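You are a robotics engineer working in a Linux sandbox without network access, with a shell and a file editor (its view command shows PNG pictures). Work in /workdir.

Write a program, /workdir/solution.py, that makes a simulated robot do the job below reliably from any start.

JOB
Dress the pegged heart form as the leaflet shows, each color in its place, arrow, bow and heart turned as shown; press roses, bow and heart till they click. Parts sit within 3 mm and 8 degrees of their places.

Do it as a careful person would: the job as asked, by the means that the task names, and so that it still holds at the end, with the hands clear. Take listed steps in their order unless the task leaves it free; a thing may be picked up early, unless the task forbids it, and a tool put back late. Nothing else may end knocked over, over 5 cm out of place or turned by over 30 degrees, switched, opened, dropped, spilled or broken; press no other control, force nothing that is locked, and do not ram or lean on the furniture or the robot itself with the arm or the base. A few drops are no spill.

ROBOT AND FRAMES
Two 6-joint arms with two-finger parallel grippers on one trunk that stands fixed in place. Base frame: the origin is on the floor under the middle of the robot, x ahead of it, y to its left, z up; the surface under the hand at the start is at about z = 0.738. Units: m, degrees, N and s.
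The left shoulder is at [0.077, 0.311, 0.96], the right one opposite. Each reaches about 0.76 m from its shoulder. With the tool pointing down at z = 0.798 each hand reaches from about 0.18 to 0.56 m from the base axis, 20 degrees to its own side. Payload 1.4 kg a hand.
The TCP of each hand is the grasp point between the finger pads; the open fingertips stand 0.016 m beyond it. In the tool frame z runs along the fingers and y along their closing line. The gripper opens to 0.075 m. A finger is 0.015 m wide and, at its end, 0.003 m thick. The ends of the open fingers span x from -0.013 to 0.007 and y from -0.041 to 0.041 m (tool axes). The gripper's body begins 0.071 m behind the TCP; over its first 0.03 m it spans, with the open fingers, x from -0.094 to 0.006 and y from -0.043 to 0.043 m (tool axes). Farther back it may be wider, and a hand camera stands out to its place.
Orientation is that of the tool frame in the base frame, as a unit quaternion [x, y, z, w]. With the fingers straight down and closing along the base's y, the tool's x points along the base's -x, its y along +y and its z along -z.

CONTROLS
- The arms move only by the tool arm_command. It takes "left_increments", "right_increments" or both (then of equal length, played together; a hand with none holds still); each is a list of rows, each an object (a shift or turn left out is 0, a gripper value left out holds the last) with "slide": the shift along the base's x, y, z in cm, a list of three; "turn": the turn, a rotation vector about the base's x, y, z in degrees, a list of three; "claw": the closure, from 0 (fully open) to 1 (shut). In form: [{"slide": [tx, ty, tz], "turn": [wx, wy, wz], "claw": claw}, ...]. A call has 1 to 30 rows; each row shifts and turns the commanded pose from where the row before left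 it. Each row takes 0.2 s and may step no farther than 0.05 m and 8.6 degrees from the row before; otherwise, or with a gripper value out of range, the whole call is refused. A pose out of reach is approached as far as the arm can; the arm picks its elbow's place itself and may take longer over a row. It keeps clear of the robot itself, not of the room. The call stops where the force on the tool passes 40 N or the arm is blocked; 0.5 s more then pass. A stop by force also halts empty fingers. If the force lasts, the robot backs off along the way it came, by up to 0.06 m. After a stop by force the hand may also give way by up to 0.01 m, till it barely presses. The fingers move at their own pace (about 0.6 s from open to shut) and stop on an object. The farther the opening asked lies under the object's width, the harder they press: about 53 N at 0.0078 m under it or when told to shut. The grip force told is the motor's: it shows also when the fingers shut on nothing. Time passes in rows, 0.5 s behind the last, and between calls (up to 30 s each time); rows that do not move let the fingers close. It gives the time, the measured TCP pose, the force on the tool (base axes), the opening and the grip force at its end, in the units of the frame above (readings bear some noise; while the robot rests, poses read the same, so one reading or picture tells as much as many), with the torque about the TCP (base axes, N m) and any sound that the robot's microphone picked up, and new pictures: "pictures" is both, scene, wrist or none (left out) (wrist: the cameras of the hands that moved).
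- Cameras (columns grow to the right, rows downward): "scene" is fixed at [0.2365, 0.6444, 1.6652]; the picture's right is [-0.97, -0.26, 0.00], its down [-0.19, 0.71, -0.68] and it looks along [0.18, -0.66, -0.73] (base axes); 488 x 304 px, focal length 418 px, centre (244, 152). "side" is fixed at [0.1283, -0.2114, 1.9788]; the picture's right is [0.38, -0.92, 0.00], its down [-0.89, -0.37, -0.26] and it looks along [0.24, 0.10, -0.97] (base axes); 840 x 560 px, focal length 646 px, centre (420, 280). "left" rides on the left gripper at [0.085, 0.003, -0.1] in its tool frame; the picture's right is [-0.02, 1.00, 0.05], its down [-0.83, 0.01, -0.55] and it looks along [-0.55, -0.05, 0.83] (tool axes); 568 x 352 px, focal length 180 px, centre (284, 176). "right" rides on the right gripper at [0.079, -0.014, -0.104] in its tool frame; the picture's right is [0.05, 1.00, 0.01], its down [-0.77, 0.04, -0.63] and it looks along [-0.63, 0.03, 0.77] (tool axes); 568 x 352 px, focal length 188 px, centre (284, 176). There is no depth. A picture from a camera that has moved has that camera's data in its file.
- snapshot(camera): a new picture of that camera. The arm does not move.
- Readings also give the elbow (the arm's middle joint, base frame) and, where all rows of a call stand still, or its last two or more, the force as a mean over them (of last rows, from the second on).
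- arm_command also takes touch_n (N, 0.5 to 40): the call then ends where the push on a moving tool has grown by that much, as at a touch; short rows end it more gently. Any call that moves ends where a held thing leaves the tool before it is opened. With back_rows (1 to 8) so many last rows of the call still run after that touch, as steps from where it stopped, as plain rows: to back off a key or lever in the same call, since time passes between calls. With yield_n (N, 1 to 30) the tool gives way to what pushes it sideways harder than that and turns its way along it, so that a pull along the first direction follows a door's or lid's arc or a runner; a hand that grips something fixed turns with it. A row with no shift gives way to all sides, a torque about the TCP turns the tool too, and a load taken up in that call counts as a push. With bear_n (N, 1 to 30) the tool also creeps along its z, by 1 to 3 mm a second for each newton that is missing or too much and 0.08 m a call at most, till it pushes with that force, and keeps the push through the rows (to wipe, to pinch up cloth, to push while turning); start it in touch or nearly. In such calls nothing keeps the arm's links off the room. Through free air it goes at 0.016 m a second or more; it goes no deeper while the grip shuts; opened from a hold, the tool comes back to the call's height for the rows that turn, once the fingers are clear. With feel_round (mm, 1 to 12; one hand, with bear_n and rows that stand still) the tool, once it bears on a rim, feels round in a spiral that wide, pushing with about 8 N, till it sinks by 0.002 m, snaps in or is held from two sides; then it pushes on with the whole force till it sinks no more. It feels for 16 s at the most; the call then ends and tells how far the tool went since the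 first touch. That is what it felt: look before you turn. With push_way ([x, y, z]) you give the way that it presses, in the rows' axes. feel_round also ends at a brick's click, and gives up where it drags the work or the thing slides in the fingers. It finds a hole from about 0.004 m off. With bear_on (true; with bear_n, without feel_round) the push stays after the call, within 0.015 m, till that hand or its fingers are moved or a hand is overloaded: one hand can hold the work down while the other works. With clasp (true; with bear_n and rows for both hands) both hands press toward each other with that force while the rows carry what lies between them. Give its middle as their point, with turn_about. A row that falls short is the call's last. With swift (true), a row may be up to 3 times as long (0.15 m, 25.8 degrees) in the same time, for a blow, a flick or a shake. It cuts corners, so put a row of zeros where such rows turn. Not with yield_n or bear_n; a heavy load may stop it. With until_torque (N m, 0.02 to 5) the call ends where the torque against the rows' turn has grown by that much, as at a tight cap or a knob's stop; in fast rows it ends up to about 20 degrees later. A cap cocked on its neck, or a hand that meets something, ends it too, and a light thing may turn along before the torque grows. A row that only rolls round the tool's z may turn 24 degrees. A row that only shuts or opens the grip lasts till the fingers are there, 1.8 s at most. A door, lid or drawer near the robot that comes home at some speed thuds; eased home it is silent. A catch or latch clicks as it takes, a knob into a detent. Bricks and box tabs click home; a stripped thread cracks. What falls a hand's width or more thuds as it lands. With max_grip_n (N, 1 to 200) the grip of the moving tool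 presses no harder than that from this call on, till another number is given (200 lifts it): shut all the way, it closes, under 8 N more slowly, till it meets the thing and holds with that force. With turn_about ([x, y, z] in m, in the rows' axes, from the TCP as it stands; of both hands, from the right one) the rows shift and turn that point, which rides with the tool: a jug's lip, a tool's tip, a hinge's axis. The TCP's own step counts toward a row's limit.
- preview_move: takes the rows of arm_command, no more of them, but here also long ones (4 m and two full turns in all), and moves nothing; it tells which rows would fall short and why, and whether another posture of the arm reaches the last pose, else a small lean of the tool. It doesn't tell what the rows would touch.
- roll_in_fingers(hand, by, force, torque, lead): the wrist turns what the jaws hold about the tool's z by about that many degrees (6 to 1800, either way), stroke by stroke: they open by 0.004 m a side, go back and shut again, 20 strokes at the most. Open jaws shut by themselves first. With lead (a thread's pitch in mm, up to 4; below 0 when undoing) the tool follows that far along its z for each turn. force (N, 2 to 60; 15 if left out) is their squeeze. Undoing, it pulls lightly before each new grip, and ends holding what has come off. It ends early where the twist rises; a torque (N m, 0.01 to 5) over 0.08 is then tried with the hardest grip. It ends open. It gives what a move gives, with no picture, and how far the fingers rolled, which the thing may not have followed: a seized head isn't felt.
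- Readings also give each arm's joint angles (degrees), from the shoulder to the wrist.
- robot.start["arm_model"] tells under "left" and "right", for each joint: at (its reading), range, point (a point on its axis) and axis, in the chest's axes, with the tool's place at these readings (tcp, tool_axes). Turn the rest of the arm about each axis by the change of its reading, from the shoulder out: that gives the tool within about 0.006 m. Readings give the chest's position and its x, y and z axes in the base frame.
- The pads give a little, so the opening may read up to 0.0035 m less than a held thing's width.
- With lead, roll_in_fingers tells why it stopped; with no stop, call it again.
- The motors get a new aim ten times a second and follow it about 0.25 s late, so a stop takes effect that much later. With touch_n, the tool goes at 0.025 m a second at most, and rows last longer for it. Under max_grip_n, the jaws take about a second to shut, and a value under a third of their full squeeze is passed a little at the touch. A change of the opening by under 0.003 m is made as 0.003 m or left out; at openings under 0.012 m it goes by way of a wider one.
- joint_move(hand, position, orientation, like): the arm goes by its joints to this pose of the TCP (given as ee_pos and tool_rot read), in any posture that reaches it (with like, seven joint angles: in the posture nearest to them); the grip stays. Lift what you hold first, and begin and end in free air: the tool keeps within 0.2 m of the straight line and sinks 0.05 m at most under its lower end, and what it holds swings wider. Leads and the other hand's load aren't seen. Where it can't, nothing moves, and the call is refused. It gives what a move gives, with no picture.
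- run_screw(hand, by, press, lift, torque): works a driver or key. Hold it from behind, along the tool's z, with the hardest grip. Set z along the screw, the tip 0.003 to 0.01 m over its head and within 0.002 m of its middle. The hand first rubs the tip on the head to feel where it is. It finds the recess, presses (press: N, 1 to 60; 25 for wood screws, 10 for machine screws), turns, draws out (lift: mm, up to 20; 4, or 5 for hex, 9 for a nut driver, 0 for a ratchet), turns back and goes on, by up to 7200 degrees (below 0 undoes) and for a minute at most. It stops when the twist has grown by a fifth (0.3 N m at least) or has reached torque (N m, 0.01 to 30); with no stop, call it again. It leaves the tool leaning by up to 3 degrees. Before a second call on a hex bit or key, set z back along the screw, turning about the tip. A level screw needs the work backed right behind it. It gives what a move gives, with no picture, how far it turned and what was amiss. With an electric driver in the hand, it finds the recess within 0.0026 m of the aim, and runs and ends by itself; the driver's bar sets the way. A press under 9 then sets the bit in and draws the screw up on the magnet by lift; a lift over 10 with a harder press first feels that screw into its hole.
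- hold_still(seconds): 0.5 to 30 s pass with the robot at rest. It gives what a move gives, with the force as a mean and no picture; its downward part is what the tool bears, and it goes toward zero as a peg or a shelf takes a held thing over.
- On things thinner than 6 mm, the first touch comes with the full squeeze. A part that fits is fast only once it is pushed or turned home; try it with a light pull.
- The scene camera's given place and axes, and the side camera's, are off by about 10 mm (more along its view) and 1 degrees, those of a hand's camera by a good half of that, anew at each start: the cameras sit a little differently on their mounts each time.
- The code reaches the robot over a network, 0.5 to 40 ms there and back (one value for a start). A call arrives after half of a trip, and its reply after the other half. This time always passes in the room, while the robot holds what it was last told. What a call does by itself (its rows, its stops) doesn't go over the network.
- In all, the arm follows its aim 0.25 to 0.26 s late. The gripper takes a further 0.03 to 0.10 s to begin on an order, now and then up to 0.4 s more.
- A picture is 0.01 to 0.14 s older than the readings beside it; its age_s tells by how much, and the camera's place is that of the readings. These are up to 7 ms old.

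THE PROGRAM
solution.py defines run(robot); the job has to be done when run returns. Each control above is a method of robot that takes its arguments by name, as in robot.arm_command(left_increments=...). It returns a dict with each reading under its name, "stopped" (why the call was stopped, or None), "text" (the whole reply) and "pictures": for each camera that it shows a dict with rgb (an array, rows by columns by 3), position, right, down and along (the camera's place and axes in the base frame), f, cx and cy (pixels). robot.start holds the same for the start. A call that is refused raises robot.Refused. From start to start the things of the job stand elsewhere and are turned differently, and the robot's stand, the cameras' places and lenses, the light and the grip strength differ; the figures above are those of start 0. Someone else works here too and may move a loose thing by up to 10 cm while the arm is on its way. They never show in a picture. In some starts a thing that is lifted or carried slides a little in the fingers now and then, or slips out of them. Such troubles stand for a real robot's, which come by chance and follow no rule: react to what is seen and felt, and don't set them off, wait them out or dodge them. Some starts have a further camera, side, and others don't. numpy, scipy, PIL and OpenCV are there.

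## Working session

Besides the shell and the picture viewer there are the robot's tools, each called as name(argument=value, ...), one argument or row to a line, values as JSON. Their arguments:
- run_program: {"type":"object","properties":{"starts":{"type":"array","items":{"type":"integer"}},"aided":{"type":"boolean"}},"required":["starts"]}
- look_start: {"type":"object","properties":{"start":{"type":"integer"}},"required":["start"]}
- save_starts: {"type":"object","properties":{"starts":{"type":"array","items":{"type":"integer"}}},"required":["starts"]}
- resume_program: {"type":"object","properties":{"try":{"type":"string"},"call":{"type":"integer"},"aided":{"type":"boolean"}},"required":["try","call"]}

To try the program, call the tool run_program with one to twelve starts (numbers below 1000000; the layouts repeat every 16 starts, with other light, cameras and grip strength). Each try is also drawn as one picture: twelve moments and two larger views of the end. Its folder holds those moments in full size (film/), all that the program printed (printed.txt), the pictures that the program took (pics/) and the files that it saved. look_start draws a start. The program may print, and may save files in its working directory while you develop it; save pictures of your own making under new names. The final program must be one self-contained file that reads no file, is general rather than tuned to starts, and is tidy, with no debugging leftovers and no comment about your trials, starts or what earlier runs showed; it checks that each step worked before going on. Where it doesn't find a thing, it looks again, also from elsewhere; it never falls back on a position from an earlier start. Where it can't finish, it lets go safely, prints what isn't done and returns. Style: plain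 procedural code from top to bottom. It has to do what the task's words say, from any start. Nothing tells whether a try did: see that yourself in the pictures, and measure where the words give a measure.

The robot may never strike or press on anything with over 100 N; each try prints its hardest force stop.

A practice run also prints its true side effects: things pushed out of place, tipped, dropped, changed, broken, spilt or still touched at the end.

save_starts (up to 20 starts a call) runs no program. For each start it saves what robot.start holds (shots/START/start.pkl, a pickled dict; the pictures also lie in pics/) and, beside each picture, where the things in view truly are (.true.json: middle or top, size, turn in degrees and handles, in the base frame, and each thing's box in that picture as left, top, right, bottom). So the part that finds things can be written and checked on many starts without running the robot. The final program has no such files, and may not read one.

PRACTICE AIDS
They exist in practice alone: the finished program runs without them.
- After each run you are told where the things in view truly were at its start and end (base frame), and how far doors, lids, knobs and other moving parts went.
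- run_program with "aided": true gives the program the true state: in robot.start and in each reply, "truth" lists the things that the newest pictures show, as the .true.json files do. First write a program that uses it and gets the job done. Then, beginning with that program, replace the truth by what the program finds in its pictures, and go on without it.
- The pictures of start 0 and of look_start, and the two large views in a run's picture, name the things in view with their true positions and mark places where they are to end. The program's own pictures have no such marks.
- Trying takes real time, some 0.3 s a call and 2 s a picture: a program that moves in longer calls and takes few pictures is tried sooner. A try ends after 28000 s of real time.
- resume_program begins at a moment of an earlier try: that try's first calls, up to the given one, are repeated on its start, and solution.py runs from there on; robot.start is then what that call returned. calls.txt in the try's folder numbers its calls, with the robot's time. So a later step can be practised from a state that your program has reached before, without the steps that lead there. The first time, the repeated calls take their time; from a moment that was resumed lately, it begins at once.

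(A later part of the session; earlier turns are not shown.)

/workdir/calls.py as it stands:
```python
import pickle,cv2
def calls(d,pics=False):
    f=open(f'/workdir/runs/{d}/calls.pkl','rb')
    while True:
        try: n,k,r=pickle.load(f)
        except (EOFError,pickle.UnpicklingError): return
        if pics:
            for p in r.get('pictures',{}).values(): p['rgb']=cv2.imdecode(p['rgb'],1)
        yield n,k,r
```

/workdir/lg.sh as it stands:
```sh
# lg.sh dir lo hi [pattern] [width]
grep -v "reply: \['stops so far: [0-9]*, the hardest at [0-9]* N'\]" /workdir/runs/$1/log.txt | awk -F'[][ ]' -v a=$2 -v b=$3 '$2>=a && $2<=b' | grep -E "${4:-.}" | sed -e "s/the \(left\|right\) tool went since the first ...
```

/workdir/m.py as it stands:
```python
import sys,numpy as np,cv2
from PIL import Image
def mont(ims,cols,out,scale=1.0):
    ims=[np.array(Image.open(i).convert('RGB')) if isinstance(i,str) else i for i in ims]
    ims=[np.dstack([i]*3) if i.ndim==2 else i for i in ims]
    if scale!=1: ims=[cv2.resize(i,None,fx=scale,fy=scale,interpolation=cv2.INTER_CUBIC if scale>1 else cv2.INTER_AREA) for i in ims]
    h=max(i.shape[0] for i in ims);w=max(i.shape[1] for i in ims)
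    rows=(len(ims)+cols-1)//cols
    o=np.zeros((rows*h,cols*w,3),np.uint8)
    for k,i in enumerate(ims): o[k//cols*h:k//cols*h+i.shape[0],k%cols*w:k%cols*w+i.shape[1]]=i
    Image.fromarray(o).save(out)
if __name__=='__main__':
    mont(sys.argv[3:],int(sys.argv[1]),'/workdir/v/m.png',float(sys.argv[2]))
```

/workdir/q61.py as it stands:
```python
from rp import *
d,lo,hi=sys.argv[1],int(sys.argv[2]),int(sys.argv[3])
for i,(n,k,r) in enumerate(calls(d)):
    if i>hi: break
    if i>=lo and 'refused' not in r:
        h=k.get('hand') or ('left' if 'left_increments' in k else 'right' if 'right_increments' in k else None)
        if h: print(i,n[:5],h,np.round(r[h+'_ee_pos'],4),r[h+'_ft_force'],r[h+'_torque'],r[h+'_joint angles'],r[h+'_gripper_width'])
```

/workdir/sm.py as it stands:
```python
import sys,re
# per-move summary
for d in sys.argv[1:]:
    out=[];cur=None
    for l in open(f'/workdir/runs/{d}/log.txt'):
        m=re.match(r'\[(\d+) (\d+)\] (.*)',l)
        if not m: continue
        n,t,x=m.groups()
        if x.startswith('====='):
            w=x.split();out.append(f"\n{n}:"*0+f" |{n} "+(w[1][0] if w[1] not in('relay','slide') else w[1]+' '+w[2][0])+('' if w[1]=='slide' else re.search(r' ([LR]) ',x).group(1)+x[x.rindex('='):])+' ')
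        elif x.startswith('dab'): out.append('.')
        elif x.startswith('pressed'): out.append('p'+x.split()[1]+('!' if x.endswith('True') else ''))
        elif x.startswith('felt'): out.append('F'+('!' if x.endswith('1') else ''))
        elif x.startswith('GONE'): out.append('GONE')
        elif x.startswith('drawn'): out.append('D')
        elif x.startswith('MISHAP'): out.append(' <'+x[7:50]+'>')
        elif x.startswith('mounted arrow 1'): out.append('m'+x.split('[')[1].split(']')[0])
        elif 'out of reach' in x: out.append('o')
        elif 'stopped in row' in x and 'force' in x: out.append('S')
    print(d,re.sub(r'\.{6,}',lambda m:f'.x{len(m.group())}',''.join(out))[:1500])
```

run_program(
  starts=[2012,1610,2010,2013,2003,2011,3007,3014,3009,3016,3022,3020],
  aided=false,
)

```text
start 2012: the program ran to its end; ended at 1056 s after 503 calls; force stops 0; side effects: none; picture: runs/034_start2012/film.png
truly, at the start (base frame, m): pegged heart form middle [0.391, -0.303, 0.755], turned -97.0 degrees; cupid arrow middle [0.324, -0.658, 0.75], turned -9.0 degrees; pop-on rose middle [0.443, -0.123, 0.759], turned 24.0 degrees; pop-on rose middle [0.496, 0.004, 0.759], turned -156.0 degrees; pop-on rose middle [0.43, 0.154, 0.75], turned -2.0 degrees; pop-on rose middle [0.339, -0.025, 0.759], turned -148.0 degrees; pop-on rose middle [0.451, -0.048, 0.759], turned -149.0 degrees; pop-on rose middle [0.55, 0.109, 0.75], turned 136.0 degrees; pop-on rose middle [0.332, -0.08, 0.759], turned -98.0 degrees; pop-on rose middle [0.578, -0.016, 0.759], turned -106.0 degrees; pop-on rose middle [0.619, -0.094, 0.75], turned 130.0 degrees; pop-on rose middle [0.364, 0.06, 0.759], turned -15.0 degrees; pop-on rose middle [0.417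, 0.019, 0.759], turned -22.0 degrees; ribbon bow middle [0.401, -0.525, 0.749], turned -123.0 degrees; pop-on heart middle [0.462, -0.593, 0.748], turned -16.0 degrees; wreath project board middle [0.384, -0.297, 0.736], turned -103.0 degrees
truly, at the end (base frame, m): pegged heart form middle [0.389, -0.302, 0.755], turned -97.0 degrees; cupid arrow middle [0.392, -0.327, 0.769], turned -73.0 degrees; pop-on rose middle [0.403, -0.19, 0.778], turned -21.0 degrees; pop-on rose middle [0.376, -0.415, 0.778], turned 144.0 degrees; pop-on rose middle [0.274, -0.288, 0.778], turned 88.0 degrees; pop-on rose middle [0.498, -0.216, 0.778], turned 106.0 degrees; pop-on rose middle [0.474, -0.412, 0.778], turned -165.0 degrees; pop-on rose middle [0.317, -0.255, 0.778], turned 152.0 degrees; pop-on rose middle [0.308, -0.331, 0.778], turned 171.0 degrees; pop-on rose middle [0.341, -0.374, 0.778], turned 166.0 degrees; pop-on rose middle [0.456, -0.185, 0.778], turned 95.0 degrees; pop-on rose middle [0.497, -0.364, 0.778], turned -2.0 degrees; pop-on rose middle [0.508, -0.268, 0.778], turned -129.0 degrees; ribbon bow middle [0.469, -0.312, 0.767], turned -97.0 degrees; pop-on heart middle [0.395, -0.33, 0.778], turned -73.0 degrees; wreath project board middle [0.384, -0.297, 0.736], turned -103.0 degrees
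The form is dressed.

start 1610: the program crashed; ended at 1953 s after 1003 calls; force stops 0; side effects: rose pink on the floor; picture: runs/034_start1610/film.png
truly, at the start (base frame, m): pegged heart form middle [0.374, -0.182, 0.758], turned -67.0 degrees; cupid arrow middle [0.349, -0.509, 0.754], turned -173.0 degrees; pop-on rose middle [0.537, 0.092, 0.753], turned 59.0 degrees; pop-on rose middle [0.52, 0.262, 0.753], turned -67.0 degrees; pop-on rose middle [0.342, 0.014, 0.762], turned 65.0 degrees; pop-on rose middle [0.456, 0.166, 0.762], turned -179.0 degrees; pop-on rose middle [0.425, 0.257, 0.753], turned 62.0 degrees; pop-on rose middle [0.301, 0.099, 0.762], turned -49.0 degrees; pop-on rose middle [0.387, 0.1, 0.762], turned -29.0 degrees; pop-on rose middle [0.182, -0.031, 0.762], turned -85.0 degrees; pop-on rose middle [0.231, 0.081, 0.762], turned -81.0 degrees; pop-on rose middle [0.285, 0.177, 0.762], turned -100.0 degrees; pop-on rose middle [0.269, 0.002, 0.762], turned 72.0 degrees; ribbon bow middle [0.441, -0.411, 0.752], turned -105.0 degrees; pop-on heart middle [0.326, -0.404, 0.751], turned -98.0 degrees; wreath project board middle [0.355, -0.192, 0.739], turned -85.0 degrees
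truly, at the end (base frame, m): 
Trying again: the arm's way is not free
Trying again: no way to take the pink rose
Trying again: no pink rose in sight
Trying again: no way to take the pink rose
Trying again: no way to take the pink rose
Trying again: no pink rose in sight
Trying again: no pink rose in sight
Trying again: no way to take the pink rose
Trying again: no pink rose in sight
Trying again: no pink rose in sight
Traceback (most recent call last):
  File "solution.py", line 2119, in run
    attempt(world, dress_form)
    ~~~~~~~^^^^^^^^^^^^^^^^^^^
  File "solution.py", line 2106, in attempt
    action(world, *arguments)
    ~~~~~~^^^^^^^^^^^^^^^^^^^
  File "solution.py", line 2083, in dress_form
    take_stock(world)
    ~~~~~~~~~~^^^^^^^
  File "solution.py", line 1439, in take_stock
    views = survey(world)
  File "solution.py", line 1003, in survey
    views += take_pictures(world, arm, poses)
             ~~~~~~~~~~~~~^^^^^^^^^^^^^^^^^^^
  File "solution.py", line 964, in take_pictures
    travel(world, arm, poses.pop(nearest), OPENING, rest=3, picture=True)
    ~~~~~~^^^^^^^^^^^^^^^^^^^^^^^^^^^^^^^^^^^^^^^^^^^^^^^^^^^^^^^^^^^^^^^
  File "solution.py", line 551, in travel
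    reset_aim(arm)
    ~~~~~~~~~^^^^^
  File "solution.py", line 350, in reset_aim
    take_readings(arm, arm["robot"].joint_move(hand=arm["name"], position=pose[:3, 3].tolist(), like=arm["angles"],
                       ~~~~~~~~~~~~~~~~~~~~~~~^^^^^^^^^^^^^^^^^^^^^^^^^^^^^^^^^^^^^^^^^^^^^^^^^^^^^^^^^^^^^^^^^^^^^
  File "solution.py", line 2138, in f
    if _time.time()-_T0>_LIMIT[0] or s.n>1000: raise TimeoutError('watchdog')
                                               ^^^^^^^^^^^^^^^^^^^^^^^^^^^^^^
TimeoutError: watchdog

start 2010: the program ran to its end; ended at 1384 s after 648 calls; force stops 0; side effects: none; picture: runs/034_start2010/film.png
truly, at the start (base frame, m): pegged heart form middle [0.374, -0.182, 0.758], turned -67.0 degrees; cupid arrow middle [0.349, -0.509, 0.754], turned -173.0 degrees; pop-on rose middle [0.537, 0.092, 0.753], turned 59.0 degrees; pop-on rose middle [0.521, 0.262, 0.753], turned -67.0 degrees; pop-on rose middle [0.342, 0.013, 0.762], turned 65.0 degrees; pop-on rose middle [0.456, 0.166, 0.762], turned -179.0 degrees; pop-on rose middle [0.426, 0.257, 0.753], turned 62.0 degrees; pop-on rose middle [0.301, 0.099, 0.762], turned -49.0 degrees; pop-on rose middle [0.387, 0.1, 0.762], turned -29.0 degrees; pop-on rose middle [0.182, -0.031, 0.762], turned -85.0 degrees; pop-on rose middle [0.231, 0.081, 0.762], turned -81.0 degrees; pop-on rose middle [0.285, 0.177, 0.762], turned -100.0 degrees; pop-on rose middle [0.269, 0.002, 0.762], turned 72.0 degrees; ribbon bow middle [0.441, -0.411, 0.752], turned -105.0 degrees; pop-on heart middle [0.326, -0.404, 0.751], turned -98.0 degrees; wreath project board middle [0.355, -0.192, 0.739], turned -85.0 degrees
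truly, at the end (base frame, m): pegged heart form middle [0.373, -0.182, 0.758], turned -67.0 degrees; cupid arrow middle [0.388, -0.202, 0.773], turned -43.0 degrees; pop-on rose middle [0.266, -0.227, 0.781], turned 1.0 degrees; pop-on rose middle [0.329, -0.076, 0.781], turned -170.0 degrees; pop-on rose middle [0.418, -0.286, 0.781], turned 6.0 degrees; pop-on rose middle [0.425, -0.052, 0.781], turned 152.0 degrees; pop-on rose middle [0.287, -0.176, 0.781], turned -29.0 degrees; pop-on rose middle [0.502, -0.234, 0.781], turned -61.0 degrees; pop-on rose middle [0.317, -0.247, 0.781], turned -121.0 degrees; pop-on rose middle [0.372, -0.046, 0.781], turned -148.0 degrees; pop-on rose middle [0.367, -0.267, 0.781], turned -154.0 degrees; pop-on rose middle [0.46, -0.092, 0.781], turned 141.0 degrees; pop-on rose middle [0.498, -0.181, 0.781], turned -85.0 degrees; ribbon bow middle [0.447, -0.147, 0.771], turned -67.0 degrees; pop-on heart middle [0.392, -0.203, 0.782], turned -43.0 degrees; wreath project board middle [0.355, -0.192, 0.739], turned -85.0 degrees
Trying again: the pink rose sits askew in the fingers
Trying again: the pink rose sits askew in the fingers
The form is dressed.

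start 2013: the program ran to its end; ended at 1385 s after 607 calls; force stops 0; side effects: none; picture: runs/034_start2013/film.png
truly, at the start (base frame, m): pegged heart form middle [0.301, -0.311, 0.759], turned -119.0 degrees; cupid arrow middle [0.231, -0.739, 0.746], turned -11.0 degrees; pop-on rose middle [0.402, 0.019, 0.763], turned -25.0 degrees; pop-on rose middle [0.455, -0.153, 0.763], turned -161.0 degrees; pop-on rose middle [0.359, 0.121, 0.755], turned 106.0 degrees; pop-on rose middle [0.279, 0.038, 0.763], turned 102.0 degrees; pop-on rose middle [0.523, 0.091, 0.755], turned -87.0 degrees; pop-on rose middle [0.354, -0.13, 0.763], turned 33.0 degrees; pop-on rose middle [0.381, -0.075, 0.763], turned -85.0 degrees; pop-on rose middle [0.289, -0.095, 0.763], turned -118.0 degrees; pop-on rose middle [0.463, -0.07, 0.763], turned 53.0 degrees; pop-on rose middle [0.296, -0.025, 0.763], turned 3.0 degrees; pop-on rose middle [0.229, -0.045, 0.763], turned 2.0 degrees; ribbon bow middle [0.327, -0.554, 0.753], turned -121.0 degrees; pop-on heart middle [0.139, -0.563, 0.752], turned 116.0 degrees; wreath project board middle [0.303, -0.326, 0.74], turned -101.0 degrees
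truly, at the end (base frame, m): pegged heart form middle [0.328, -0.308, 0.759], turned -122.0 degrees; cupid arrow middle [0.32, -0.332, 0.774], turned -98.0 degrees; pop-on rose middle [0.268, -0.405, 0.782], turned -145.0 degrees; pop-on rose middle [0.39, -0.212, 0.782], turned -176.0 degrees; pop-on rose middle [0.23, -0.246, 0.782], turned 172.0 degrees; pop-on rose middle [0.465, -0.277, 0.782], turned -36.0 degrees; pop-on rose middle [0.284, -0.234, 0.782], turned 12.0 degrees; pop-on rose middle [0.242, -0.299, 0.782], turned -15.0 degrees; pop-on rose middle [0.359, -0.445, 0.782], turned -130.0 degrees; pop-on rose middle [0.254, -0.352, 0.782], turned 120.0 degrees; pop-on rose middle [0.4, -0.411, 0.782], turned 53.0 degrees; pop-on rose middle [0.452, -0.328, 0.782], turned 16.0 degrees; pop-on rose middle [0.44, -0.23, 0.782], turned -118.0 degrees; ribbon bow middle [0.394, -0.356, 0.772], turned -123.0 degrees; pop-on heart middle [0.322, -0.336, 0.782], turned -100.0 degrees; wreath project board middle [0.303, -0.326, 0.74], turned -101.0 degrees
The form is dressed.

start 2003: the program ran to its end; ended at 1231 s after 548 calls; force stops 0; side effects: none; picture: runs/034_start2003/film.png
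truly, at the start (base frame, m): pegged heart form middle [0.357, -0.09, 0.764], turned -89.0 degrees; cupid arrow middle [0.283, -0.518, 0.758], turned -34.0 degrees; pop-on rose middle [0.542, 0.274, 0.759], turned -34.0 degrees; pop-on rose middle [0.296, 0.098, 0.768], turned -109.0 degrees; pop-on rose middle [0.296, 0.262, 0.768], turned 160.0 degrees; pop-on rose middle [0.447, 0.167, 0.768], turned -53.0 degrees; pop-on rose middle [0.591, 0.116, 0.759], turned 25.0 degrees; pop-on rose middle [0.465, 0.242, 0.768], turned -117.0 degrees; pop-on rose middle [0.252, 0.171, 0.768], turned -140.0 degrees; pop-on rose middle [0.529, 0.168, 0.768], turned -141.0 degrees; pop-on rose middle [0.387, 0.153, 0.768], turned -63.0 degrees; pop-on rose middle [0.403, 0.36, 0.759], turned 5.0 degrees; pop-on rose middle [0.36, 0.102, 0.768], turned -15.0 degrees; ribbon bow middle [0.365, -0.347, 0.757], turned -123.0 degrees; pop-on heart middle [0.217, -0.338, 0.757], turned 79.0 degrees; wreath project board middle [0.35, -0.109, 0.745], turned -103.0 degrees
truly, at the end (base frame, m): pegged heart form middle [0.356, -0.089, 0.764], turned -88.0 degrees; cupid arrow middle [0.363, -0.114, 0.78], turned -64.0 degrees; pop-on rose middle [0.36, -0.21, 0.788], turned -96.0 degrees; pop-on rose middle [0.353, 0.031, 0.788], turned -110.0 degrees; pop-on rose middle [0.234, -0.093, 0.788], turned 160.0 degrees; pop-on rose middle [0.276, -0.133, 0.788], turned -95.0 degrees; pop-on rose middle [0.273, -0.052, 0.788], turned -80.0 degrees; pop-on rose middle [0.457, 0.018, 0.788], turned -146.0 degrees; pop-on rose middle [0.463, -0.191, 0.788], turned 161.0 degrees; pop-on rose middle [0.476, -0.034, 0.788], turned 172.0 degrees; pop-on rose middle [0.317, -0.172,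 0.788], turned -88.0 degrees; pop-on rose middle [0.407, 0.045, 0.788], turned 39.0 degrees; pop-on rose middle [0.479, -0.137, 0.788], turned -15.0 degrees; ribbon bow middle [0.442, -0.085, 0.778], turned -88.0 degrees; pop-on heart middle [0.367, -0.118, 0.789], turned -64.0 degrees
The form is dressed.

start 2011: the program ran to its end; ended at 1165 s after 536 calls; force stops 0; side effects: none; picture: runs/034_start2011/film.png
truly, at the start (base frame, m): pegged heart form middle [0.472, -0.129, 0.766], turned -80.0 degrees; cupid arrow middle [0.588, -0.518, 0.762], turned 165.0 degrees; pop-on rose middle [0.547, 0.093, 0.77], turned -21.0 degrees; pop-on rose middle [0.479, 0.168, 0.77], turned 84.0 degrees; pop-on rose middle [0.372, 0.082, 0.77], turned -87.0 degrees; pop-on rose middle [0.231, 0.131, 0.77], turned -127.0 degrees; pop-on rose middle [0.52, 0.263, 0.77], turned -143.0 degrees; pop-on rose middle [0.413, 0.158, 0.77], turned 78.0 degrees; pop-on rose middle [0.249, 0.276, 0.761], turned 119.0 degrees; pop-on rose middle [0.35, 0.003, 0.77], turned 1.0 degrees; pop-on rose middle [0.582, 0.2, 0.761], turned -102.0 degrees; pop-on rose middle [0.333, 0.245, 0.761], turned -80.0 degrees; pop-on rose middle [0.423, 0.246, 0.77], turned 46.0 degrees; ribbon bow middle [0.592, -0.347, 0.76], turned -96.0 degrees; pop-on heart middle [0.466, -0.412, 0.758], turned 4.0 degrees; wreath project board middle [0.471, -0.146, 0.747], turned -76.0 degrees
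truly, at the end (base frame, m): pegged heart form middle [0.446, -0.143, 0.766], turned -79.0 degrees; cupid arrow middle [0.457, -0.167, 0.781], turned -55.0 degrees; pop-on rose middle [0.327, -0.166, 0.79], turned -50.0 degrees; pop-on rose middle [0.424, -0.026, 0.79], turned 97.0 degrees; pop-on rose middle [0.469, -0.26, 0.79], turned -148.0 degrees; pop-on rose middle [0.374, -0.198, 0.79], turned 114.0 degrees; pop-on rose middle [0.528, -0.022, 0.79], turned -175.0 degrees; pop-on rose middle [0.567, -0.226, 0.79], turned 63.0 degrees; pop-on rose middle [0.359, -0.119, 0.79], turned -115.0 degrees; pop-on rose middle [0.574, -0.171, 0.79], turned 14.0 degrees; pop-on rose middle [0.555, -0.071, 0.79], turned -148.0 degrees; pop-on rose middle [0.421, -0.23, 0.79], turned -165.0 degrees; pop-on rose middle [0.475, -0.004, 0.79], turned 61.0 degrees; ribbon bow middle [0.528, -0.129, 0.78], turned -79.0 degrees; pop-on heart middle [0.461, -0.169, 0.79], turned -56.0 degrees
The form is dressed.

start 3007: the program ran to its end; ended at 888 s after 429 calls; force stops 0; side effects: none; picture: runs/034_start3007/film.png
truly, at the start (base frame, m): pegged heart form middle [0.471, -0.181, 0.772], turned -75.0 degrees; cupid arrow middle [0.527, -0.602, 0.767], turned 135.0 degrees; pop-on rose middle [0.403, 0.214, 0.768], turned -103.0 degrees; pop-on rose middle [0.282, 0.162, 0.776], turned 29.0 degrees; pop-on rose middle [0.394, 0.147, 0.776], turned -153.0 degrees; pop-on rose middle [0.547, 0.101, 0.776], turned -150.0 degrees; pop-on rose middle [0.5, 0.232, 0.768], turned -102.0 degrees; pop-on rose middle [0.537, 0.027, 0.776], turned -167.0 degrees; pop-on rose middle [0.349, -0.018, 0.776], turned 116.0 degrees; pop-on rose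 middle [0.405, 0.045, 0.776], turned 129.0 degrees; pop-on rose middle [0.465, 0.025, 0.776], turned 162.0 degrees; pop-on rose middle [0.438, 0.104, 0.776], turned 10.0 degrees; pop-on rose middle [0.343, 0.038, 0.776], turned 38.0 degrees; ribbon bow middle [0.558, -0.412, 0.766], turned -103.0 degrees; pop-on heart middle [0.436, -0.46, 0.765], turned -171.0 degrees; wreath project board middle [0.464, -0.2, 0.753], turned -83.0 degrees
truly, at the end (base frame, m): pegged heart form middle [0.469, -0.181, 0.772], turned -75.0 degrees; cupid arrow middle [0.483, -0.204, 0.788], turned -50.0 degrees; pop-on rose middle [0.353, -0.213, 0.796], turned -149.0 degrees; pop-on rose middle [0.502, -0.296, 0.796], turned -46.0 degrees; pop-on rose middle [0.439, -0.066, 0.796], turned -151.0 degrees; pop-on rose middle [0.542, -0.054, 0.796], turned -165.0 degrees; pop-on rose middle [0.381, -0.164, 0.796], turned -176.0 degrees; pop-on rose middle [0.403, -0.241, 0.796], turned 162.0 degrees; pop-on rose middle [0.596, -0.253, 0.796], turned 70.0 degrees; pop-on rose middle [0.452, -0.269, 0.796], turned 103.0 degrees; pop-on rose middle [0.488, -0.04, 0.796], turned 116.0 degrees; pop-on rose middle [0.572, -0.1, 0.796], turned -64.0 degrees; pop-on rose middle [0.599, -0.198, 0.796], turned 65.0 degrees; ribbon bow middle [0.551, -0.158, 0.786], turned -75.0 degrees; pop-on heart middle [0.487, -0.206, 0.797], turned -50.0 degrees; wreath project board middle [0.465, -0.2, 0.753], turned -83.0 degrees
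The form is dressed.

start 3014: the program ran to its end; ended at 1075 s after 511 calls; force stops 0; side effects: none; picture: runs/034_start3014/film.png
truly, at the start (base frame, m): pegged heart form middle [0.503, -0.092, 0.757], turned -75.0 degrees; cupid arrow middle [0.619, -0.456, 0.752], turned 53.0 degrees; pop-on rose middle [0.467, 0.15, 0.761], turned -2.0 degrees; pop-on rose middle [0.522, 0.286, 0.761], turned -122.0 degrees; pop-on rose middle [0.504, 0.335, 0.753], turned 4.0 degrees; pop-on rose middle [0.62, 0.196, 0.753], turned 35.0 degrees; pop-on rose middle [0.377, 0.213, 0.761], turned 85.0 degrees; pop-on rose middle [0.545, 0.193, 0.761], turned -83.0 degrees; pop-on rose middle [0.279, 0.147, 0.761], turned 130.0 degrees; pop-on rose middle [0.448, 0.236, 0.761], turned -73.0 degrees; pop-on rose middle [0.549, 0.131, 0.761], turned -121.0 degrees; pop-on rose middle [0.427, 0.099, 0.761], turned 108.0 degrees; pop-on rose middle [0.252, 0.262, 0.753], turned -66.0 degrees; ribbon bow middle [0.608, -0.3, 0.75], turned -97.0 degrees; pop-on heart middle [0.406, -0.295, 0.749], turned -1.0 degrees; wreath project board middle [0.49, -0.103, 0.737], turned -77.0 degrees
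truly, at the end (base frame, m): pegged heart form middle [0.467, -0.089, 0.757], turned -92.0 degrees; cupid arrow middle [0.473, -0.116, 0.773], turned -68.0 degrees; pop-on rose middle [0.463, -0.216, 0.782], turned -47.0 degrees; pop-on rose middle [0.472, 0.038, 0.782], turned -91.0 degrees; pop-on rose middle [0.338, -0.084, 0.782], turned -57.0 degrees; pop-on rose middle [0.383, -0.043, 0.782], turned 62.0 degrees; pop-on rose middle [0.38, -0.129, 0.782], turned 40.0 degrees; pop-on rose middle [0.58, 0.017, 0.782], turned -114.0 degrees; pop-on rose middle [0.573, -0.203, 0.782], turned 70.0 degrees; pop-on rose middle [0.597, -0.039, 0.782], turned -117.0 degrees; pop-on rose middle [0.53, 0.049, 0.782], turned -121.0 degrees; pop-on rose middle [0.593, -0.147, 0.782], turned 124.0 degrees; pop-on rose middle [0.421, -0.173, 0.782], turned 178.0 degrees; ribbon bow middle [0.557, -0.096, 0.771], turned -91.0 degrees; pop-on heart middle [0.476, -0.12, 0.783], turned -69.0 degrees
Trying again: no pink rose in sight
The form is dressed.

start 3009: the program ran to its end; ended at 916 s after 442 calls; force stops 0; side effects: none; picture: runs/034_start3009/film.png
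truly, at the start (base frame, m): pegged heart form middle [0.487, -0.19, 0.764], turned -89.0 degrees; cupid arrow middle [0.484, -0.525, 0.759], turned 24.0 degrees; pop-on rose middle [0.54, 0.106, 0.768], turned 79.0 degrees; pop-on rose middle [0.567, 0.2, 0.768], turned -23.0 degrees; pop-on rose middle [0.474, 0.254, 0.76], turned 114.0 degrees; pop-on rose middle [0.366, 0.217, 0.768], turned -170.0 degrees; pop-on rose middle [0.344, -0.011, 0.768], turned 157.0 degrees; pop-on rose middle [0.624, 0.034, 0.768], turned -152.0 degrees; pop-on rose middle [0.441, 0.05, 0.768], turned 91.0 degrees; pop-on rose middle [0.626, 0.114, 0.768], turned -23.0 degrees; pop-on rose middle [0.663, 0.201, 0.76], turned 107.0 degrees; pop-on rose middle [0.499, 0.171, 0.768], turned 129.0 degrees; pop-on rose middle [0.426, 0.129, 0.768], turned 155.0 degrees; ribbon bow middle [0.558, -0.409, 0.757], turned -108.0 degrees; pop-on heart middle [0.362, -0.411, 0.756], turned -115.0 degrees; wreath project board middle [0.484, -0.179, 0.744], turned -88.0 degrees
truly, at the end (base frame, m): pegged heart form middle [0.485, -0.189, 0.764], turned -89.0 degrees; cupid arrow middle [0.492, -0.216, 0.78], turned -65.0 degrees; pop-on rose middle [0.487, -0.314, 0.789], turned 22.0 degrees; pop-on rose middle [0.484, -0.064, 0.789], turned -34.0 degrees; pop-on rose middle [0.358, -0.191, 0.789], turned 66.0 degrees; pop-on rose middle [0.401, -0.232, 0.789], turned 105.0 degrees; pop-on rose middle [0.595, -0.297, 0.789], turned 127.0 degrees; pop-on rose middle [0.4, -0.148, 0.789], turned 117.0 degrees; pop-on rose middle [0.592, -0.079, 0.789], turned 64.0 degrees; pop-on rose middle [0.443, -0.274, 0.789], turned -142.0 degrees; pop-on rose middle [0.541, -0.051, 0.789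], turned 103.0 degrees; pop-on rose middle [0.611, -0.135, 0.789], turned 44.0 degrees; pop-on rose middle [0.612, -0.241, 0.789], turned 156.0 degrees; ribbon bow middle [0.573, -0.19, 0.778], turned -89.0 degrees; pop-on heart middle [0.496, -0.219, 0.79], turned -66.0 degrees
The form is dressed.

start 3016: the program ran to its end; ended at 996 s after 456 calls; force stops 0; side effects: none; picture: runs/034_start3016/film.png
truly, at the start (base frame, m): pegged heart form middle [0.491, 0.018, 0.767], turned -46.0 degrees; cupid arrow middle [0.651, -0.314, 0.763], turned 42.0 degrees; pop-on rose middle [0.325, 0.244, 0.771], turned 23.0 degrees; pop-on rose middle [0.586, 0.499, 0.762], turned 129.0 degrees; pop-on rose middle [0.191, 0.282, 0.771], turned -170.0 degrees; pop-on rose middle [0.24, 0.217, 0.771], turned -21.0 degrees; pop-on rose middle [0.308, 0.17, 0.771], turned -161.0 degrees; pop-on rose middle [0.267, 0.12, 0.771], turned -36.0 degrees; pop-on rose middle [0.437, 0.274, 0.771], turned 74.0 degrees; pop-on rose middle [0.332, 0.32, 0.771], turned -150.0 degrees; pop-on rose middle [0.322, 0.432, 0.762], turned -146.0 degrees; pop-on rose middle [0.496, 0.413, 0.762], turned -56.0 degrees; pop-on rose middle [0.255, 0.331, 0.771], turned -20.0 degrees; ribbon bow middle [0.661, -0.145, 0.761], turned -80.0 degrees; pop-on heart middle [0.473, -0.213, 0.76], turned -28.0 degrees; wreath project board middle [0.483, 0.021, 0.748], turned -60.0 degrees
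truly, at the end (base frame, m): pegged heart form middle [0.491, 0.018, 0.767], turned -46.0 degrees; cupid arrow middle [0.513, 0.004, 0.783], turned -22.0 degrees; pop-on rose middle [0.575, -0.069, 0.792], turned -21.0 degrees; pop-on rose middle [0.408, 0.106, 0.792], turned 51.0 degrees; pop-on rose middle [0.402, -0.067, 0.792], turned 177.0 degrees; pop-on rose middle [0.403, -0.009, 0.792], turned -21.0 degrees; pop-on rose middle [0.639, 0.014, 0.792], turned 169.0 degrees; pop-on rose middle [0.459, -0.068, 0.792], turned -110.0 degrees; pop-on rose middle [0.494, 0.166, 0.792], turned 73.0 degrees; pop-on rose middle [0.544, 0.14, 0.792], turned -163.0 degrees; pop-on rose middle [0.517, -0.069, 0.792], turned -130.0 degrees; pop-on rose middle [0.615, 0.065, 0.792], turned -120.0 degrees; pop-on rose middle [0.44, 0.153, 0.792], turned 85.0 degrees; ribbon bow middle [0.553, 0.079, 0.781], turned -46.0 degrees; pop-on heart middle [0.518, 0.004, 0.792], turned -24.0 degrees
The form is dressed.

start 3022: the program ran to its end; ended at 780 s after 386 calls; force stops 0; side effects: none; picture: runs/034_start3022/film.png
truly, at the start (base frame, m): pegged heart form middle [0.41, -0.126, 0.761], turned -90.0 degrees; cupid arrow middle [0.323, -0.493, 0.757], turned -14.0 degrees; pop-on rose middle [0.599, 0.079, 0.765], turned 141.0 degrees; pop-on rose middle [0.559, 0.014, 0.765], turned 18.0 degrees; pop-on rose middle [0.407, 0.114, 0.765], turned -35.0 degrees; pop-on rose middle [0.327, 0.146, 0.765], turned -137.0 degrees; pop-on rose middle [0.578, 0.255, 0.756], turned -14.0 degrees; pop-on rose middle [0.343, 0.245, 0.765], turned 89.0 degrees; pop-on rose middle [0.58, 0.168, 0.765], turned 160.0 degrees; pop-on rose middle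 [0.411, 0.281, 0.756], turned -78.0 degrees; pop-on rose middle [0.346, 0.061, 0.765], turned -157.0 degrees; pop-on rose middle [0.486, 0.269, 0.756], turned -105.0 degrees; pop-on rose middle [0.645, 0.229, 0.756], turned -93.0 degrees; ribbon bow middle [0.431, -0.386, 0.755], turned -118.0 degrees; pop-on heart middle [0.251, -0.53, 0.754], turned -127.0 degrees; wreath project board middle [0.396, -0.147, 0.742], turned -98.0 degrees
truly, at the end (base frame, m): pegged heart form middle [0.408, -0.127, 0.761], turned -90.0 degrees; cupid arrow middle [0.415, -0.151, 0.776], turned -65.0 degrees; pop-on rose middle [0.292, -0.127, 0.784], turned 100.0 degrees; pop-on rose middle [0.409, -0.012, 0.784], turned 17.0 degrees; pop-on rose middle [0.41, -0.241, 0.784], turned -77.0 degrees; pop-on rose middle [0.508, -0.226, 0.784], turned -164.0 degrees; pop-on rose middle [0.331, -0.166, 0.784], turned -60.0 degrees; pop-on rose middle [0.331, -0.088, 0.784], turned -47.0 degrees; pop-on rose middle [0.507, -0.026, 0.784], turned 126.0 degrees; pop-on rose middle [0.461, 0.0, 0.784], turned -91.0 degrees; pop-on rose middle [0.525, -0.175, 0.784], turned -159.0 degrees; pop-on rose middle [0.524, -0.077, 0.784], turned -165.0 degrees; pop-on rose middle [0.37, -0.204, 0.784], turned -138.0 degrees; ribbon bow middle [0.49, -0.126, 0.774], turned -90.0 degrees; pop-on heart middle [0.418, -0.154, 0.784], turned -66.0 degrees
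The form is dressed.

start 3020: the program ran to its end; ended at 1070 s after 497 calls; force stops 0; side effects: none; picture: runs/034_start3020/film.png
truly, at the start (base frame, m): pegged heart form middle [0.391, -0.303, 0.755], turned -97.0 degrees; cupid arrow middle [0.324, -0.658, 0.75], turned -9.0 degrees; pop-on rose middle [0.443, -0.123, 0.759], turned 24.0 degrees; pop-on rose middle [0.496, 0.004, 0.759], turned -156.0 degrees; pop-on rose middle [0.43, 0.154, 0.75], turned -2.0 degrees; pop-on rose middle [0.339, -0.025, 0.759], turned -148.0 degrees; pop-on rose middle [0.451, -0.048, 0.759], turned -149.0 degrees; pop-on rose middle [0.55, 0.109, 0.75], turned 136.0 degrees; pop-on rose middle [0.332, -0.08, 0.759], turned -98.0 degrees; pop-on rose middle [0.578, -0.016, 0.759], turned -106.0 degrees; pop-on rose middle [0.619, -0.094, 0.75], turned 130.0 degrees; pop-on rose middle [0.364, 0.06, 0.759], turned -15.0 degrees; pop-on rose middle [0.417, 0.019, 0.759], turned -22.0 degrees; ribbon bow middle [0.401, -0.525, 0.749], turned -123.0 degrees; pop-on heart middle [0.462, -0.593, 0.748], turned -16.0 degrees; wreath project board middle [0.384, -0.297, 0.736], turned -103.0 degrees
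truly, at the end (base frame, m): pegged heart form middle [0.39, -0.303, 0.755], turned -97.0 degrees; cupid arrow middle [0.393, -0.327, 0.769], turned -73.0 degrees; pop-on rose middle [0.404, -0.19, 0.778], turned -20.0 degrees; pop-on rose middle [0.377, -0.416, 0.778], turned 143.0 degrees; pop-on rose middle [0.275, -0.289, 0.778], turned 111.0 degrees; pop-on rose middle [0.499, -0.217, 0.778], turned 105.0 degrees; pop-on rose middle [0.475, -0.413, 0.778], turned -165.0 degrees; pop-on rose middle [0.318, -0.255, 0.778], turned 58.0 degrees; pop-on rose middle [0.309, -0.331, 0.778], turned 169.0 degrees; pop-on rose middle [0.342, -0.374, 0.778], turned 164.0 degrees; pop-on rose middle [0.457, -0.185, 0.778], turned 98.0 degrees; pop-on rose middle [0.51, -0.269, 0.778], turned -135.0 degrees; pop-on rose middle [0.498, -0.365, 0.778], turned 39.0 degrees; ribbon bow middle [0.47, -0.313, 0.767], turned -97.0 degrees; pop-on heart middle [0.396, -0.33, 0.778], turned -73.0 degrees; wreath project board middle [0.384, -0.297, 0.736], turned -103.0 degrees
The form is dressed.
```

```bash
cd /workdir && python3 sm.py $(cd runs; ls -d 034*) | cut -c1-1100
```

```text
034_start1610  |90 slide f  |108 rR=0.8 ..p12! |126 rL=1.4 GONE |144 rL=1.4 .x13p19! |182 rL=2.3 .p12! |202 cR=1.1 .p12! |225 cL=0.9 ....p19! |250 cR=1.3 .p19! |271 cL=2.0 .p12! |296 pR=1.4 .x11p12! |329 pR=1.6 .x9p19! |354 pR=7.5  |354 relay pL=1.3 [28.81  6.86] 0.0  |370 pR=0.9 .p19! |390 relay pR=4.1 [27.53 -3.36] 0.0 GONEo <the arm's way is not free> <no way to take the pink rose> <no pink rose in sight> <no way to take the pink rose> <no way to take the pink rose> <no pink rose in sight> <no pink rose in sight> <no way to take the pink rose> <no pink rose in sight> <no pink rose in sight>
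034_start2003  |90 rL=1.5 ...p12! |113 rR=1.3 .p12! |133 rL=4.3 ..p12! |153 cR=0.9 ....p19! |178 cL=0.6 .x8p12! |207 cL=0.6 .p12! |228 cL=1.5 .p19! |244 pR=1.0 .p19! |265 pL=0.8 .p12! |290 pL=0.8 ...p12! |325 relay pL=7.2 [39.77 20.91] 90.0  |354 relay pL=2.2 [52.54 11.85] 0.0  |384 relay pL=14.1 [34.2  27.29] 62.0  |413 relay pL=2.0 [52.22 21.68] 0.0  |443 pL=0.8 .p19! |465 aR=1.3 DFm3.11 |488 bR=3.3 .p19! |507 hR=13.7  |507 relay hR=3.0 [ 34.19 -37.04] 0.0  |520 hR=0.8 .p12!
034_start2010  |90 rR=0.9 .p12! |115 rL=1.4 .p12! |134 rL=1.8 .p19! |154 cR=1.0 .p19! |175 cL=0.8 .p19! |195 cR=1.5 .p26! |214 cL=1.5 ..p12! |240 pR=1.4 .p12.x15F <the pink rose sits askew in the fingers> |343 pR=1.8 .p12! |362 pR=1.6 GONE |381 pR=1.6 .p12! |398 pR=11.6  |398 relay pL=1.4 [30.24  9.35] 0.0  |414 pR=1.0  <the pink rose sits askew in the fingers> |492 pR=2.1 .p19! |509 relay pL=5.0 [25.12  2.71] 0.0 D |524 pR=1.4 .p12! |543 aR=11.2  |543 relay aR=3.7 [24.58  3.67] 0.0  |557 aL=2.2 Fm1.34 |584 bR=3.8 .....p12! |613 hR=0.8 .x6p12!
034_start2011  |90 slide f  |112 rR=0.6 .p12! |132 rL=1.0 .p12! |155 rL=1.0 .p12! |174 cR=1.3 .p12! |196 cL=1.1 .p12! |218 cR=2.5 .....p19! |259 relay cR=9.4 [33.87 11.35] 96.0  |289 relay cL=2.0 [54.13 10.04] 0.0  |317 cL=1.3 .p19! |339 pR=1.6 ...p12! |359 pL=3.4 ..p19! |381 pR=2.4 ...p12! |408 pL=1.2 .p19! |434 aR=5.5 Fm2.59 |460 bR=13.5  |460 relay bR=9.2 [ 55.24 -43.51] 0.0  |474 bR=4.3 ....p12! |497 hR=0.7 .....p12!
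034_start2012  |90 rR=1.0 .p19! |113 rR=1.0 ...p19! |153 relay rL=6.3 [38.47 22.79] 96.0  |182 relay rR=4.9 [ 27.71 -54.59] 0.0  |205 rR=2.9 .p26! |225 cR=1.1 .p12! |242 cR=1.2 ....p19! |267 cR=1.8 .....p26! |293 cR=5.3 ....p26! |319 pR=1.5 .p19! |340 pR=1.4 ....p12! |360 pR=2.2 ....p26! |388 pR=2.4 GONE |404 pR=4.1 ..p19! |427 aR=0.6 Fm2.74 |447 bR=3.8 ...p12! |467 hR=0.9 ...p19!
034_start2013  |90 slide f  |112 rR=2.0 .....p26! |137 rR=0.8 ..p19! |173 relay rL=7.6 [33.8 13.3] 96.0  |203 relay rL=5.4 [44.18  7.44] 0.0  |234 rL=2.7 .p12! |255 cR=1.1 .p19! |275 cR=1.3 .....p19! |299 cL=3.5 .....p12! |341 relay cL=6.3 [41.69  3.04] 90.0  |370 relay cR=7.0 [39.44  0.54] 6.0  |402 cR=2.4 .p19! |424 pR=1.2 .p19! |447 pR=1.4 ....p19! |467 pR=3.1 ....p19! |488 pL=8.0  |488 relay pR=2.1 [31.26 -7.37] 0.0  |502 pR=1.5 ..p12! |526 aR=2.7 Fm3.4 |548 bR=3.7 .....p12! |572 hR=1.6 .....p19!
034_start3007  |90 rR=0.6 ...p12! |117 rL=1.4 ...p12! |138 rL=2.1 ..p12! |157 cR=1.2 ...p12! |181 cL=1.4 ..p12! |207 cR=1.7 ....p19! |229 cL=2.0 .p12! |248 pR=2.0 ....p12! |276 pR=2.2 .p12! |299 pR=0.9 .p19! |319 pR=1.1 ...p12! |339 relay aR=4.9 [35.36  6.01] 0.0  |354 aL=2.8 Fm1.75 |375 bR=5.6 .p12! |395 hR=2.0 .p19!
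034_start3009  |90 rR=2.4 .p19! |113 rL=1.2 ...p19! |135 rL=1.4 .....p12! |157 cR=0.7 .p12! |176 cR=1.1 .p12! |200 cR=1.9 .p19! |219 cL=5.2 ....p12! |250 pR=1.6 .x6p12! |274 pR=5.4 ..p12! |295 relay pL=1.3 [41.83 -2.34] 0.0  |310 pR=0.6 ..p19! |331 pL=3.7 .p12! |356 aR=1.0 Fm1.05 |377 bR=6.7 D.p12! |401 hR=0.8 .x10p19!
034_start3014  |90 slide f  |110 rR=1.5 ...p12! |133 rL=0.9 .p12! |154 rL=0.7 .p12! |173 cR=0.6 .p12! |194 cL=1.2 .p19! |217 cL=0.8 .p12! |236 cL=1.7 .p12! |256 pR=1.4 .p19! |278 pL=4.2 .p12! |303 pR=2.2 ..p12! <no pink rose in sight> |373 pL=0.7 ..p12! |394 aR=10.1 GONE |406 aR=9.5 FFm2.37 |439 bR=16.3  |439 relay bR=10.1 [ 60.77 -39.01] 0.0  |455 bR=5.1 .p19! |477 hR=1.0 ..p19!
034_start3016  |90 rR=1.3 .p19! |116 rL=1.5 .p12! |138 relay rL=4.4 [41.29 35.56] 0.0  |150 rL=0.8 ...p12! |170 cR=3.9 .p12! |192 cL=0.6 .p12! |212 cR=0.6 .p12! |235 cL=2.9 ..p12! |258 pL=3.0 ..p12! |276 pL=1.2 .p12! |292 pL=3.3 ..p12! |309 pL=2.8 .p19! |329 aR=1.9 Fm0.54 |350 bR=35.4  |350 relay bR=15.6 [32.93 13.94] 0.0 GONE |366 bR=37.0  |366 relay bR=19.9 [36.43 20.16] 0.0  |381 bL=4.1 ..p12! |400 hR=1.3 .x16p12!
034_start3020  |90 rR=1.0 ..p19! |112 rR=1.0 .p12! |146 relay rL=6.3 [38.25 23.13] 96.0  |176 relay rR=4.2 [ 42.05 -12.11] 0.0  |203 rR=2.8 .p19! |229 cR=1.1 .p12! |252 cR=1.2 .....p19! |274 cR=1.8 .p26! |297 cL=5.4 ..p12! |319 pR=1.6 ....p12! |345 pR=1.4 ..p19! |370 pR=2.2 .....p19! |397 pR=2.4 ...p19! |415 aR=0.6 FFm2.44 |445 bR=3.7 .p12! |462 hR=0.9 .....p12!
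034_start3022  |90 rR=1.0 ..p12! |110 rR=1.4 .p19! |130 rL=1.4 .p12! |150 cR=0.9 .p12! |171 cL=1.1 .p12! |193 cL=1.1 .p12! |211 cL=1.8 .p19! |230 pR=1.2 ...p12! |252 pL=2.3 ...p12! |273 pL=1.8 .p12! |290 pL=1.5 .p12! |308 aR=1.6 DFm1.88 |330 bR=3.5 .p19! |350 hR=0.9 .....p19!
```

```bash
cd /workdir && ./lg.sh 034_start1610 388 520 "" 190 | head -70; python3 q61.py 034_start1610 390 412 | cut -c1-170; cat q16.py
```

```text
[390 806] mounted pink rose 1 [0.] 0.8305
[390 806] ===== relay pink rose [17.26 -3.16] R tilt-30>-30 roll-33>34 =4.1 [27.53 -3.36] 0.0
[392 822] sight [0.42 1.19 0. ] 0.9937 [ 2.26 -2.24 0.37 -0.07] 0.7083
[393 825] sight [-3.67 3.13 0.32] 0.9869 [-1.76 0.61 0.55 -0.71] 0.7722
[394 827] reply: ['heard: thud, thud']
[394 827] sight [-0.68 0.38 0.01] -0.6932 [0. 0. 0. 0.] 0.0
[394 827] GONE ['pink rose']
[396 829] reply: ["right hand out of reach, approached as far as the arm can: row 4 (row 4: the arm would meet the robot's body; short by 0.031 m and 0.0 degrees)"]
[396 829] REFUSED joint_move it found no way there; nothing moved
[397 830] MISHAP the arm's way is not free
[397 830] REFUSED joint_move it found no way there; nothing moved
[454 931] form again 0.2201 [ 0.54 -4.26 -766.29 0. 0. -0. ]
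[454 931] mounted red rose 4 [0. 0. 0. 0.] 0.9316
[454 931] mounted red rose 4 [0. 0. 0. 0.] 0.9483
[454 931] mounted cream rose 4 [0. 0. 0. 0.] 0.8305
[454 931] mounted cream rose 4 [0. 0. 0. 0.] 0.9068
[454 931] mounted cream rose 4 [0. 0. 0. 0.] 0.9015
[454 931] mounted cream rose 4 [0. 0. 0. 0.] 0.9306
[454 931] mounted pink rose 4 [0. 0. 0. 0.] 0.6937
[454 931] mounted pink rose 4 [0. 0. 0. 0.] 0.7555
[454 931] mounted pink rose 4 [0. 0. 0. 0.] 0.5975
[454 931] mounted red rose 4 [0. 0. 0. 0.] 0.905
[454 931] found arrow [ 33.9 -50.88 74.71] -172 0 0.3562
[454 931] found bow [ 44.47 -41.05 74.71] -104 0 0.7104
[454 931] found heart [ 31.57 -40.06 74.71] -122 0 0.6894
[454 931] rose [(0, np.float64(0.96)), (30, np.float64(1.0)), (62, np.float64(1.1)), (98, np.float64(0.67)), (148, np.float64(0.54)), (180, np.float64(0.5)), (0, np.float64(0.96)), (30, np.f
[454 931] found cream rose [ 60.18 -41.31 74.82] 180 62 0.9949
[454 931] pinkness 0.0113
[454 931] rose [(0, np.float64(0.59)), (30, np.float64(0.88)), (62, np.float64(1.17)), (98, np.float64(0.86)), (148, np.float64(0.6)), (180, np.float64(0.44)), (62, np.float64(1.24))]
[454 931] found cream rose [ 84.44 -71.08 74.82] 151 62 0.9873
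[454 931] pinkness 0.9975
[456 944] rose [(0, np.float64(0.93)), (30, np.float64(0.96)), (62, np.float64(1.17)), (98, np.float64(0.82)), (148, np.float64(0.56)), (180, np.float64(0.45)), (62, np.float64(1.3))]
[456 944] found cream rose [ 86.25 -71.88 74.82] 159 62 1.0
[456 944] pinkness 0.9942
[456 944] MISHAP no way to take the pink rose
[512 1038] form again 0.2068 [ 0.54 -4.26 -766.29 0. 0. -0. ]
[512 1038] mounted red rose 4 [0. 0. 0. 0.] 0.8981
[512 1038] mounted red rose 4 [0. 0. 0. 0.] 0.9475
[512 1038] mounted cream rose 4 [0. 0. 0. 0.] 0.8191
[512 1038] mounted cream rose 4 [0. 0. 0. 0.] 0.8489
[512 1038] mounted cream rose 4 [0. 0. 0. 0.] 0.9372
[512 1038] mounted cream rose 4 [0. 0. 0. 0.] 0.9152
[512 1038] mounted pink rose 4 [0. 0. 0. 0.] 0.7369
[512 1038] mounted pink rose 4 [0. 0. 0. 0.] 0.7032
[512 1038] mounted pink rose 4 [0. 0. 0. 0.] 0.6717
[512 1038] mounted red rose 4 [0. 0. 0. 0.] 0.9062
[512 1038] found arrow [ 33.91 -51.06 74.71] -173 0 0.2809
[512 1038] found bow [ 44.64 -41.13 74.71] -104 0 0.7034
[512 1038] found heart [ 31.54 -40.14 74.71] -122 0 0.6923
[512 1038] rose [(0, np.float64(0.59)), (30, np.float64(0.9)), (62, np.float64(1.2)), (98, np.float64(0.89)), (148, np.float64(0.62)), (180, np.float64(0.47)), (62, np.float64(1.27))]
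[512 1038] found cream rose [ 84.92 -71.52 74.82] 151 62 0.9868
[512 1038] pinkness 1.0025
[512 1038] MISHAP no pink rose in sight
390 arm_c right [ 0.38 -0.29  0.84] [0.4, 0.0, -0.3] [0.01, -0.01, 0.03] [3.7, 10.4, 0.0, 126.7, 22.9, 98.8, 14.5] 0.0745
391 joint right [ 0.38 -0.29  0.84] [0.1, 0.2, 0.5] [0.02, -0.02, 0.0] [3.7, 10.4, 0.0, 126.8, 22.9, 98.9, 14.5] 0.0745
392 arm_c right [ 0.23 -0.03  0.82] [-0.6, -0.8, -0.6] [0.01, -0.02, 0.02] [47.7, 51.4, 0.0, 79.6, 75.0, 78.0, 27.5] 0.0564
393 arm_c right [ 0.21 -0.03  0.79] [-0.8, -0.3, -0.9] [0.0, -0.02, 0.03] [49.5, 50.9, 0.0, 87.2, 67.3, 77.1, 29.6] 0.0564
394 arm_c right [ 0.18 -0.03  0.77] [-1.0, 0.0, -0.2] [0.02, 0.04, -0.02] [52.4, 49.9, 0.0, 94.5, 59.2, 74.4, 33.1] 0.0564
395 joint right [ 0.18 -0.03  0.77] [-0.1, 0.2, 0.0] [-0.03, 0.03, -0.02] [52.3, 49.8, 0.0, 94.5, 59.2, 74.5, 33.0] 0.0564
396 arm_c right [ 0.19 -0.03  0.85] [-0.3, -0.8, -1.3] [0.03, -0.02, 0.02] [52.2, 39.3, 0.0, 91.4, 71.8, 74.6, 32.9] 0.0564
398 joint left [0.26 0.5  0.98] [0.6, 0.4, 0.0] [-0.01, 0.02, -0.01] [-44.7, 9.4, 0.0, 92.9, 74.5, 91.1, -2.3] 0.0751
400 arm_c right [ 0.25 -0.5   1.  ] [-1.0, 0.4, -0.3] [-0.01, 0.02, 0.02] [-44.7, 10.1, 0.0, 89.4, 79.7, 92.5, 0.3] 0.0564
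401 joint left [0.26 0.5  0.98] [-0.9, -0.2, -0.1] [-0.03, 0.02, 0.02] [-44.7, 9.4, 0.0, 92.9, 74.4, 91.1, -2.3] 0.0751
402 arm_c left [0.27 0.3  0.95] [-0.2, -0.4, 0.0] [-0.01, -0.02, 0.0] [0.3, -1.2, 0.0, 112.6, 71.5, 90.5, -1.7] 0.0751
403 joint left [0.27 0.3  0.95] [-0.4, 0.0, 0.5] [-0.01, -0.02, 0.03] [0.2, -1.2, 0.0, 112.6, 71.5, 90.5, -1.7] 0.0751
404 arm_c left [0.35 0.22 0.96] [0.9, -0.3, 0.1] [-0.02, -0.01, 0.01] [16.6, 10.1, 0.0, 97.5, 65.7, 90.9, -2.2] 0.0751
405 joint left [0.35 0.22 0.96] [0.4, 0.2, 0.1] [-0.04, -0.02, -0.03] [16.7, 10.1, 0.0, 97.5, 65.7, 90.8, -2.1] 0.0751
406 arm_c left [0.25 0.21 0.95] [-1.3, 1.0, -0.5] [-0.03, 0.0, 0.02] [26.0, -0.6, 0.0, 111.8, 72.1, 90.6, -2.2] 0.0751
407 joint left [0.25 0.21 0.95] [-0.1, 0.7, 0.4] [0.01, -0.02, -0.02] [25.9, -0.6, 0.0, 111.8, 72.1, 90.5, -2.2] 0.0751
408 arm_c left [0.29 0.1  0.96] [0.5, 0.6, -1.3] [-0.09, 0.01, 0.03] [42.5, 10.9, 0.0, 97.1, 65.4, 90.9, -2.1] 0.0751
409 joint left [0.29 0.1  0.96] [0.4, -0.2, 1.2] [0.0, 0.01, -0.02] [42.5, 10.9, 0.0, 97.1, 65.4, 90.9, -2.1] 0.0751
410 arm_c left [0.19 0.13 0.95] [-0.2, 0.8, -1.0] [-0.01, 0.0, 0.01] [52.3, -0.1, 0.0, 111.8, 71.5, 90.6, -2.3] 0.0751
411 joint left [0.19 0.13 0.95] [-0.1, 0.3, -0.4] [-0.04, -0.01, 0.01] [52.2, -0.1, 0.0, 111.8, 71.5, 90.5, -2.3] 0.0751
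412 arm_c left [0.18 0.02 0.96] [0.0, 0.1, -0.7] [-0.02, 0.01, 0.0] [68.3, 11.0, 0.0, 96.6, 65.7, 90.9, -2.5] 0.0751
import sys
from calls import *
from m import mont
d=sys.argv[1];want=[int(x) for x in sys.argv[2:]];ims=[]
for i,(n,k,r) in enumerate(calls(d)):
    if i in want:
        for p in r['pictures'].values():
            im=cv2.imdecode(p['rgb'],1)[::-1,::-1].copy();cv2.putText(im,str(i),(5,20),0,.6,(255,255,0));ims.append(im)
    if i>max(want): break
mont(ims,min(3,len(ims)),'v/m.png')
```

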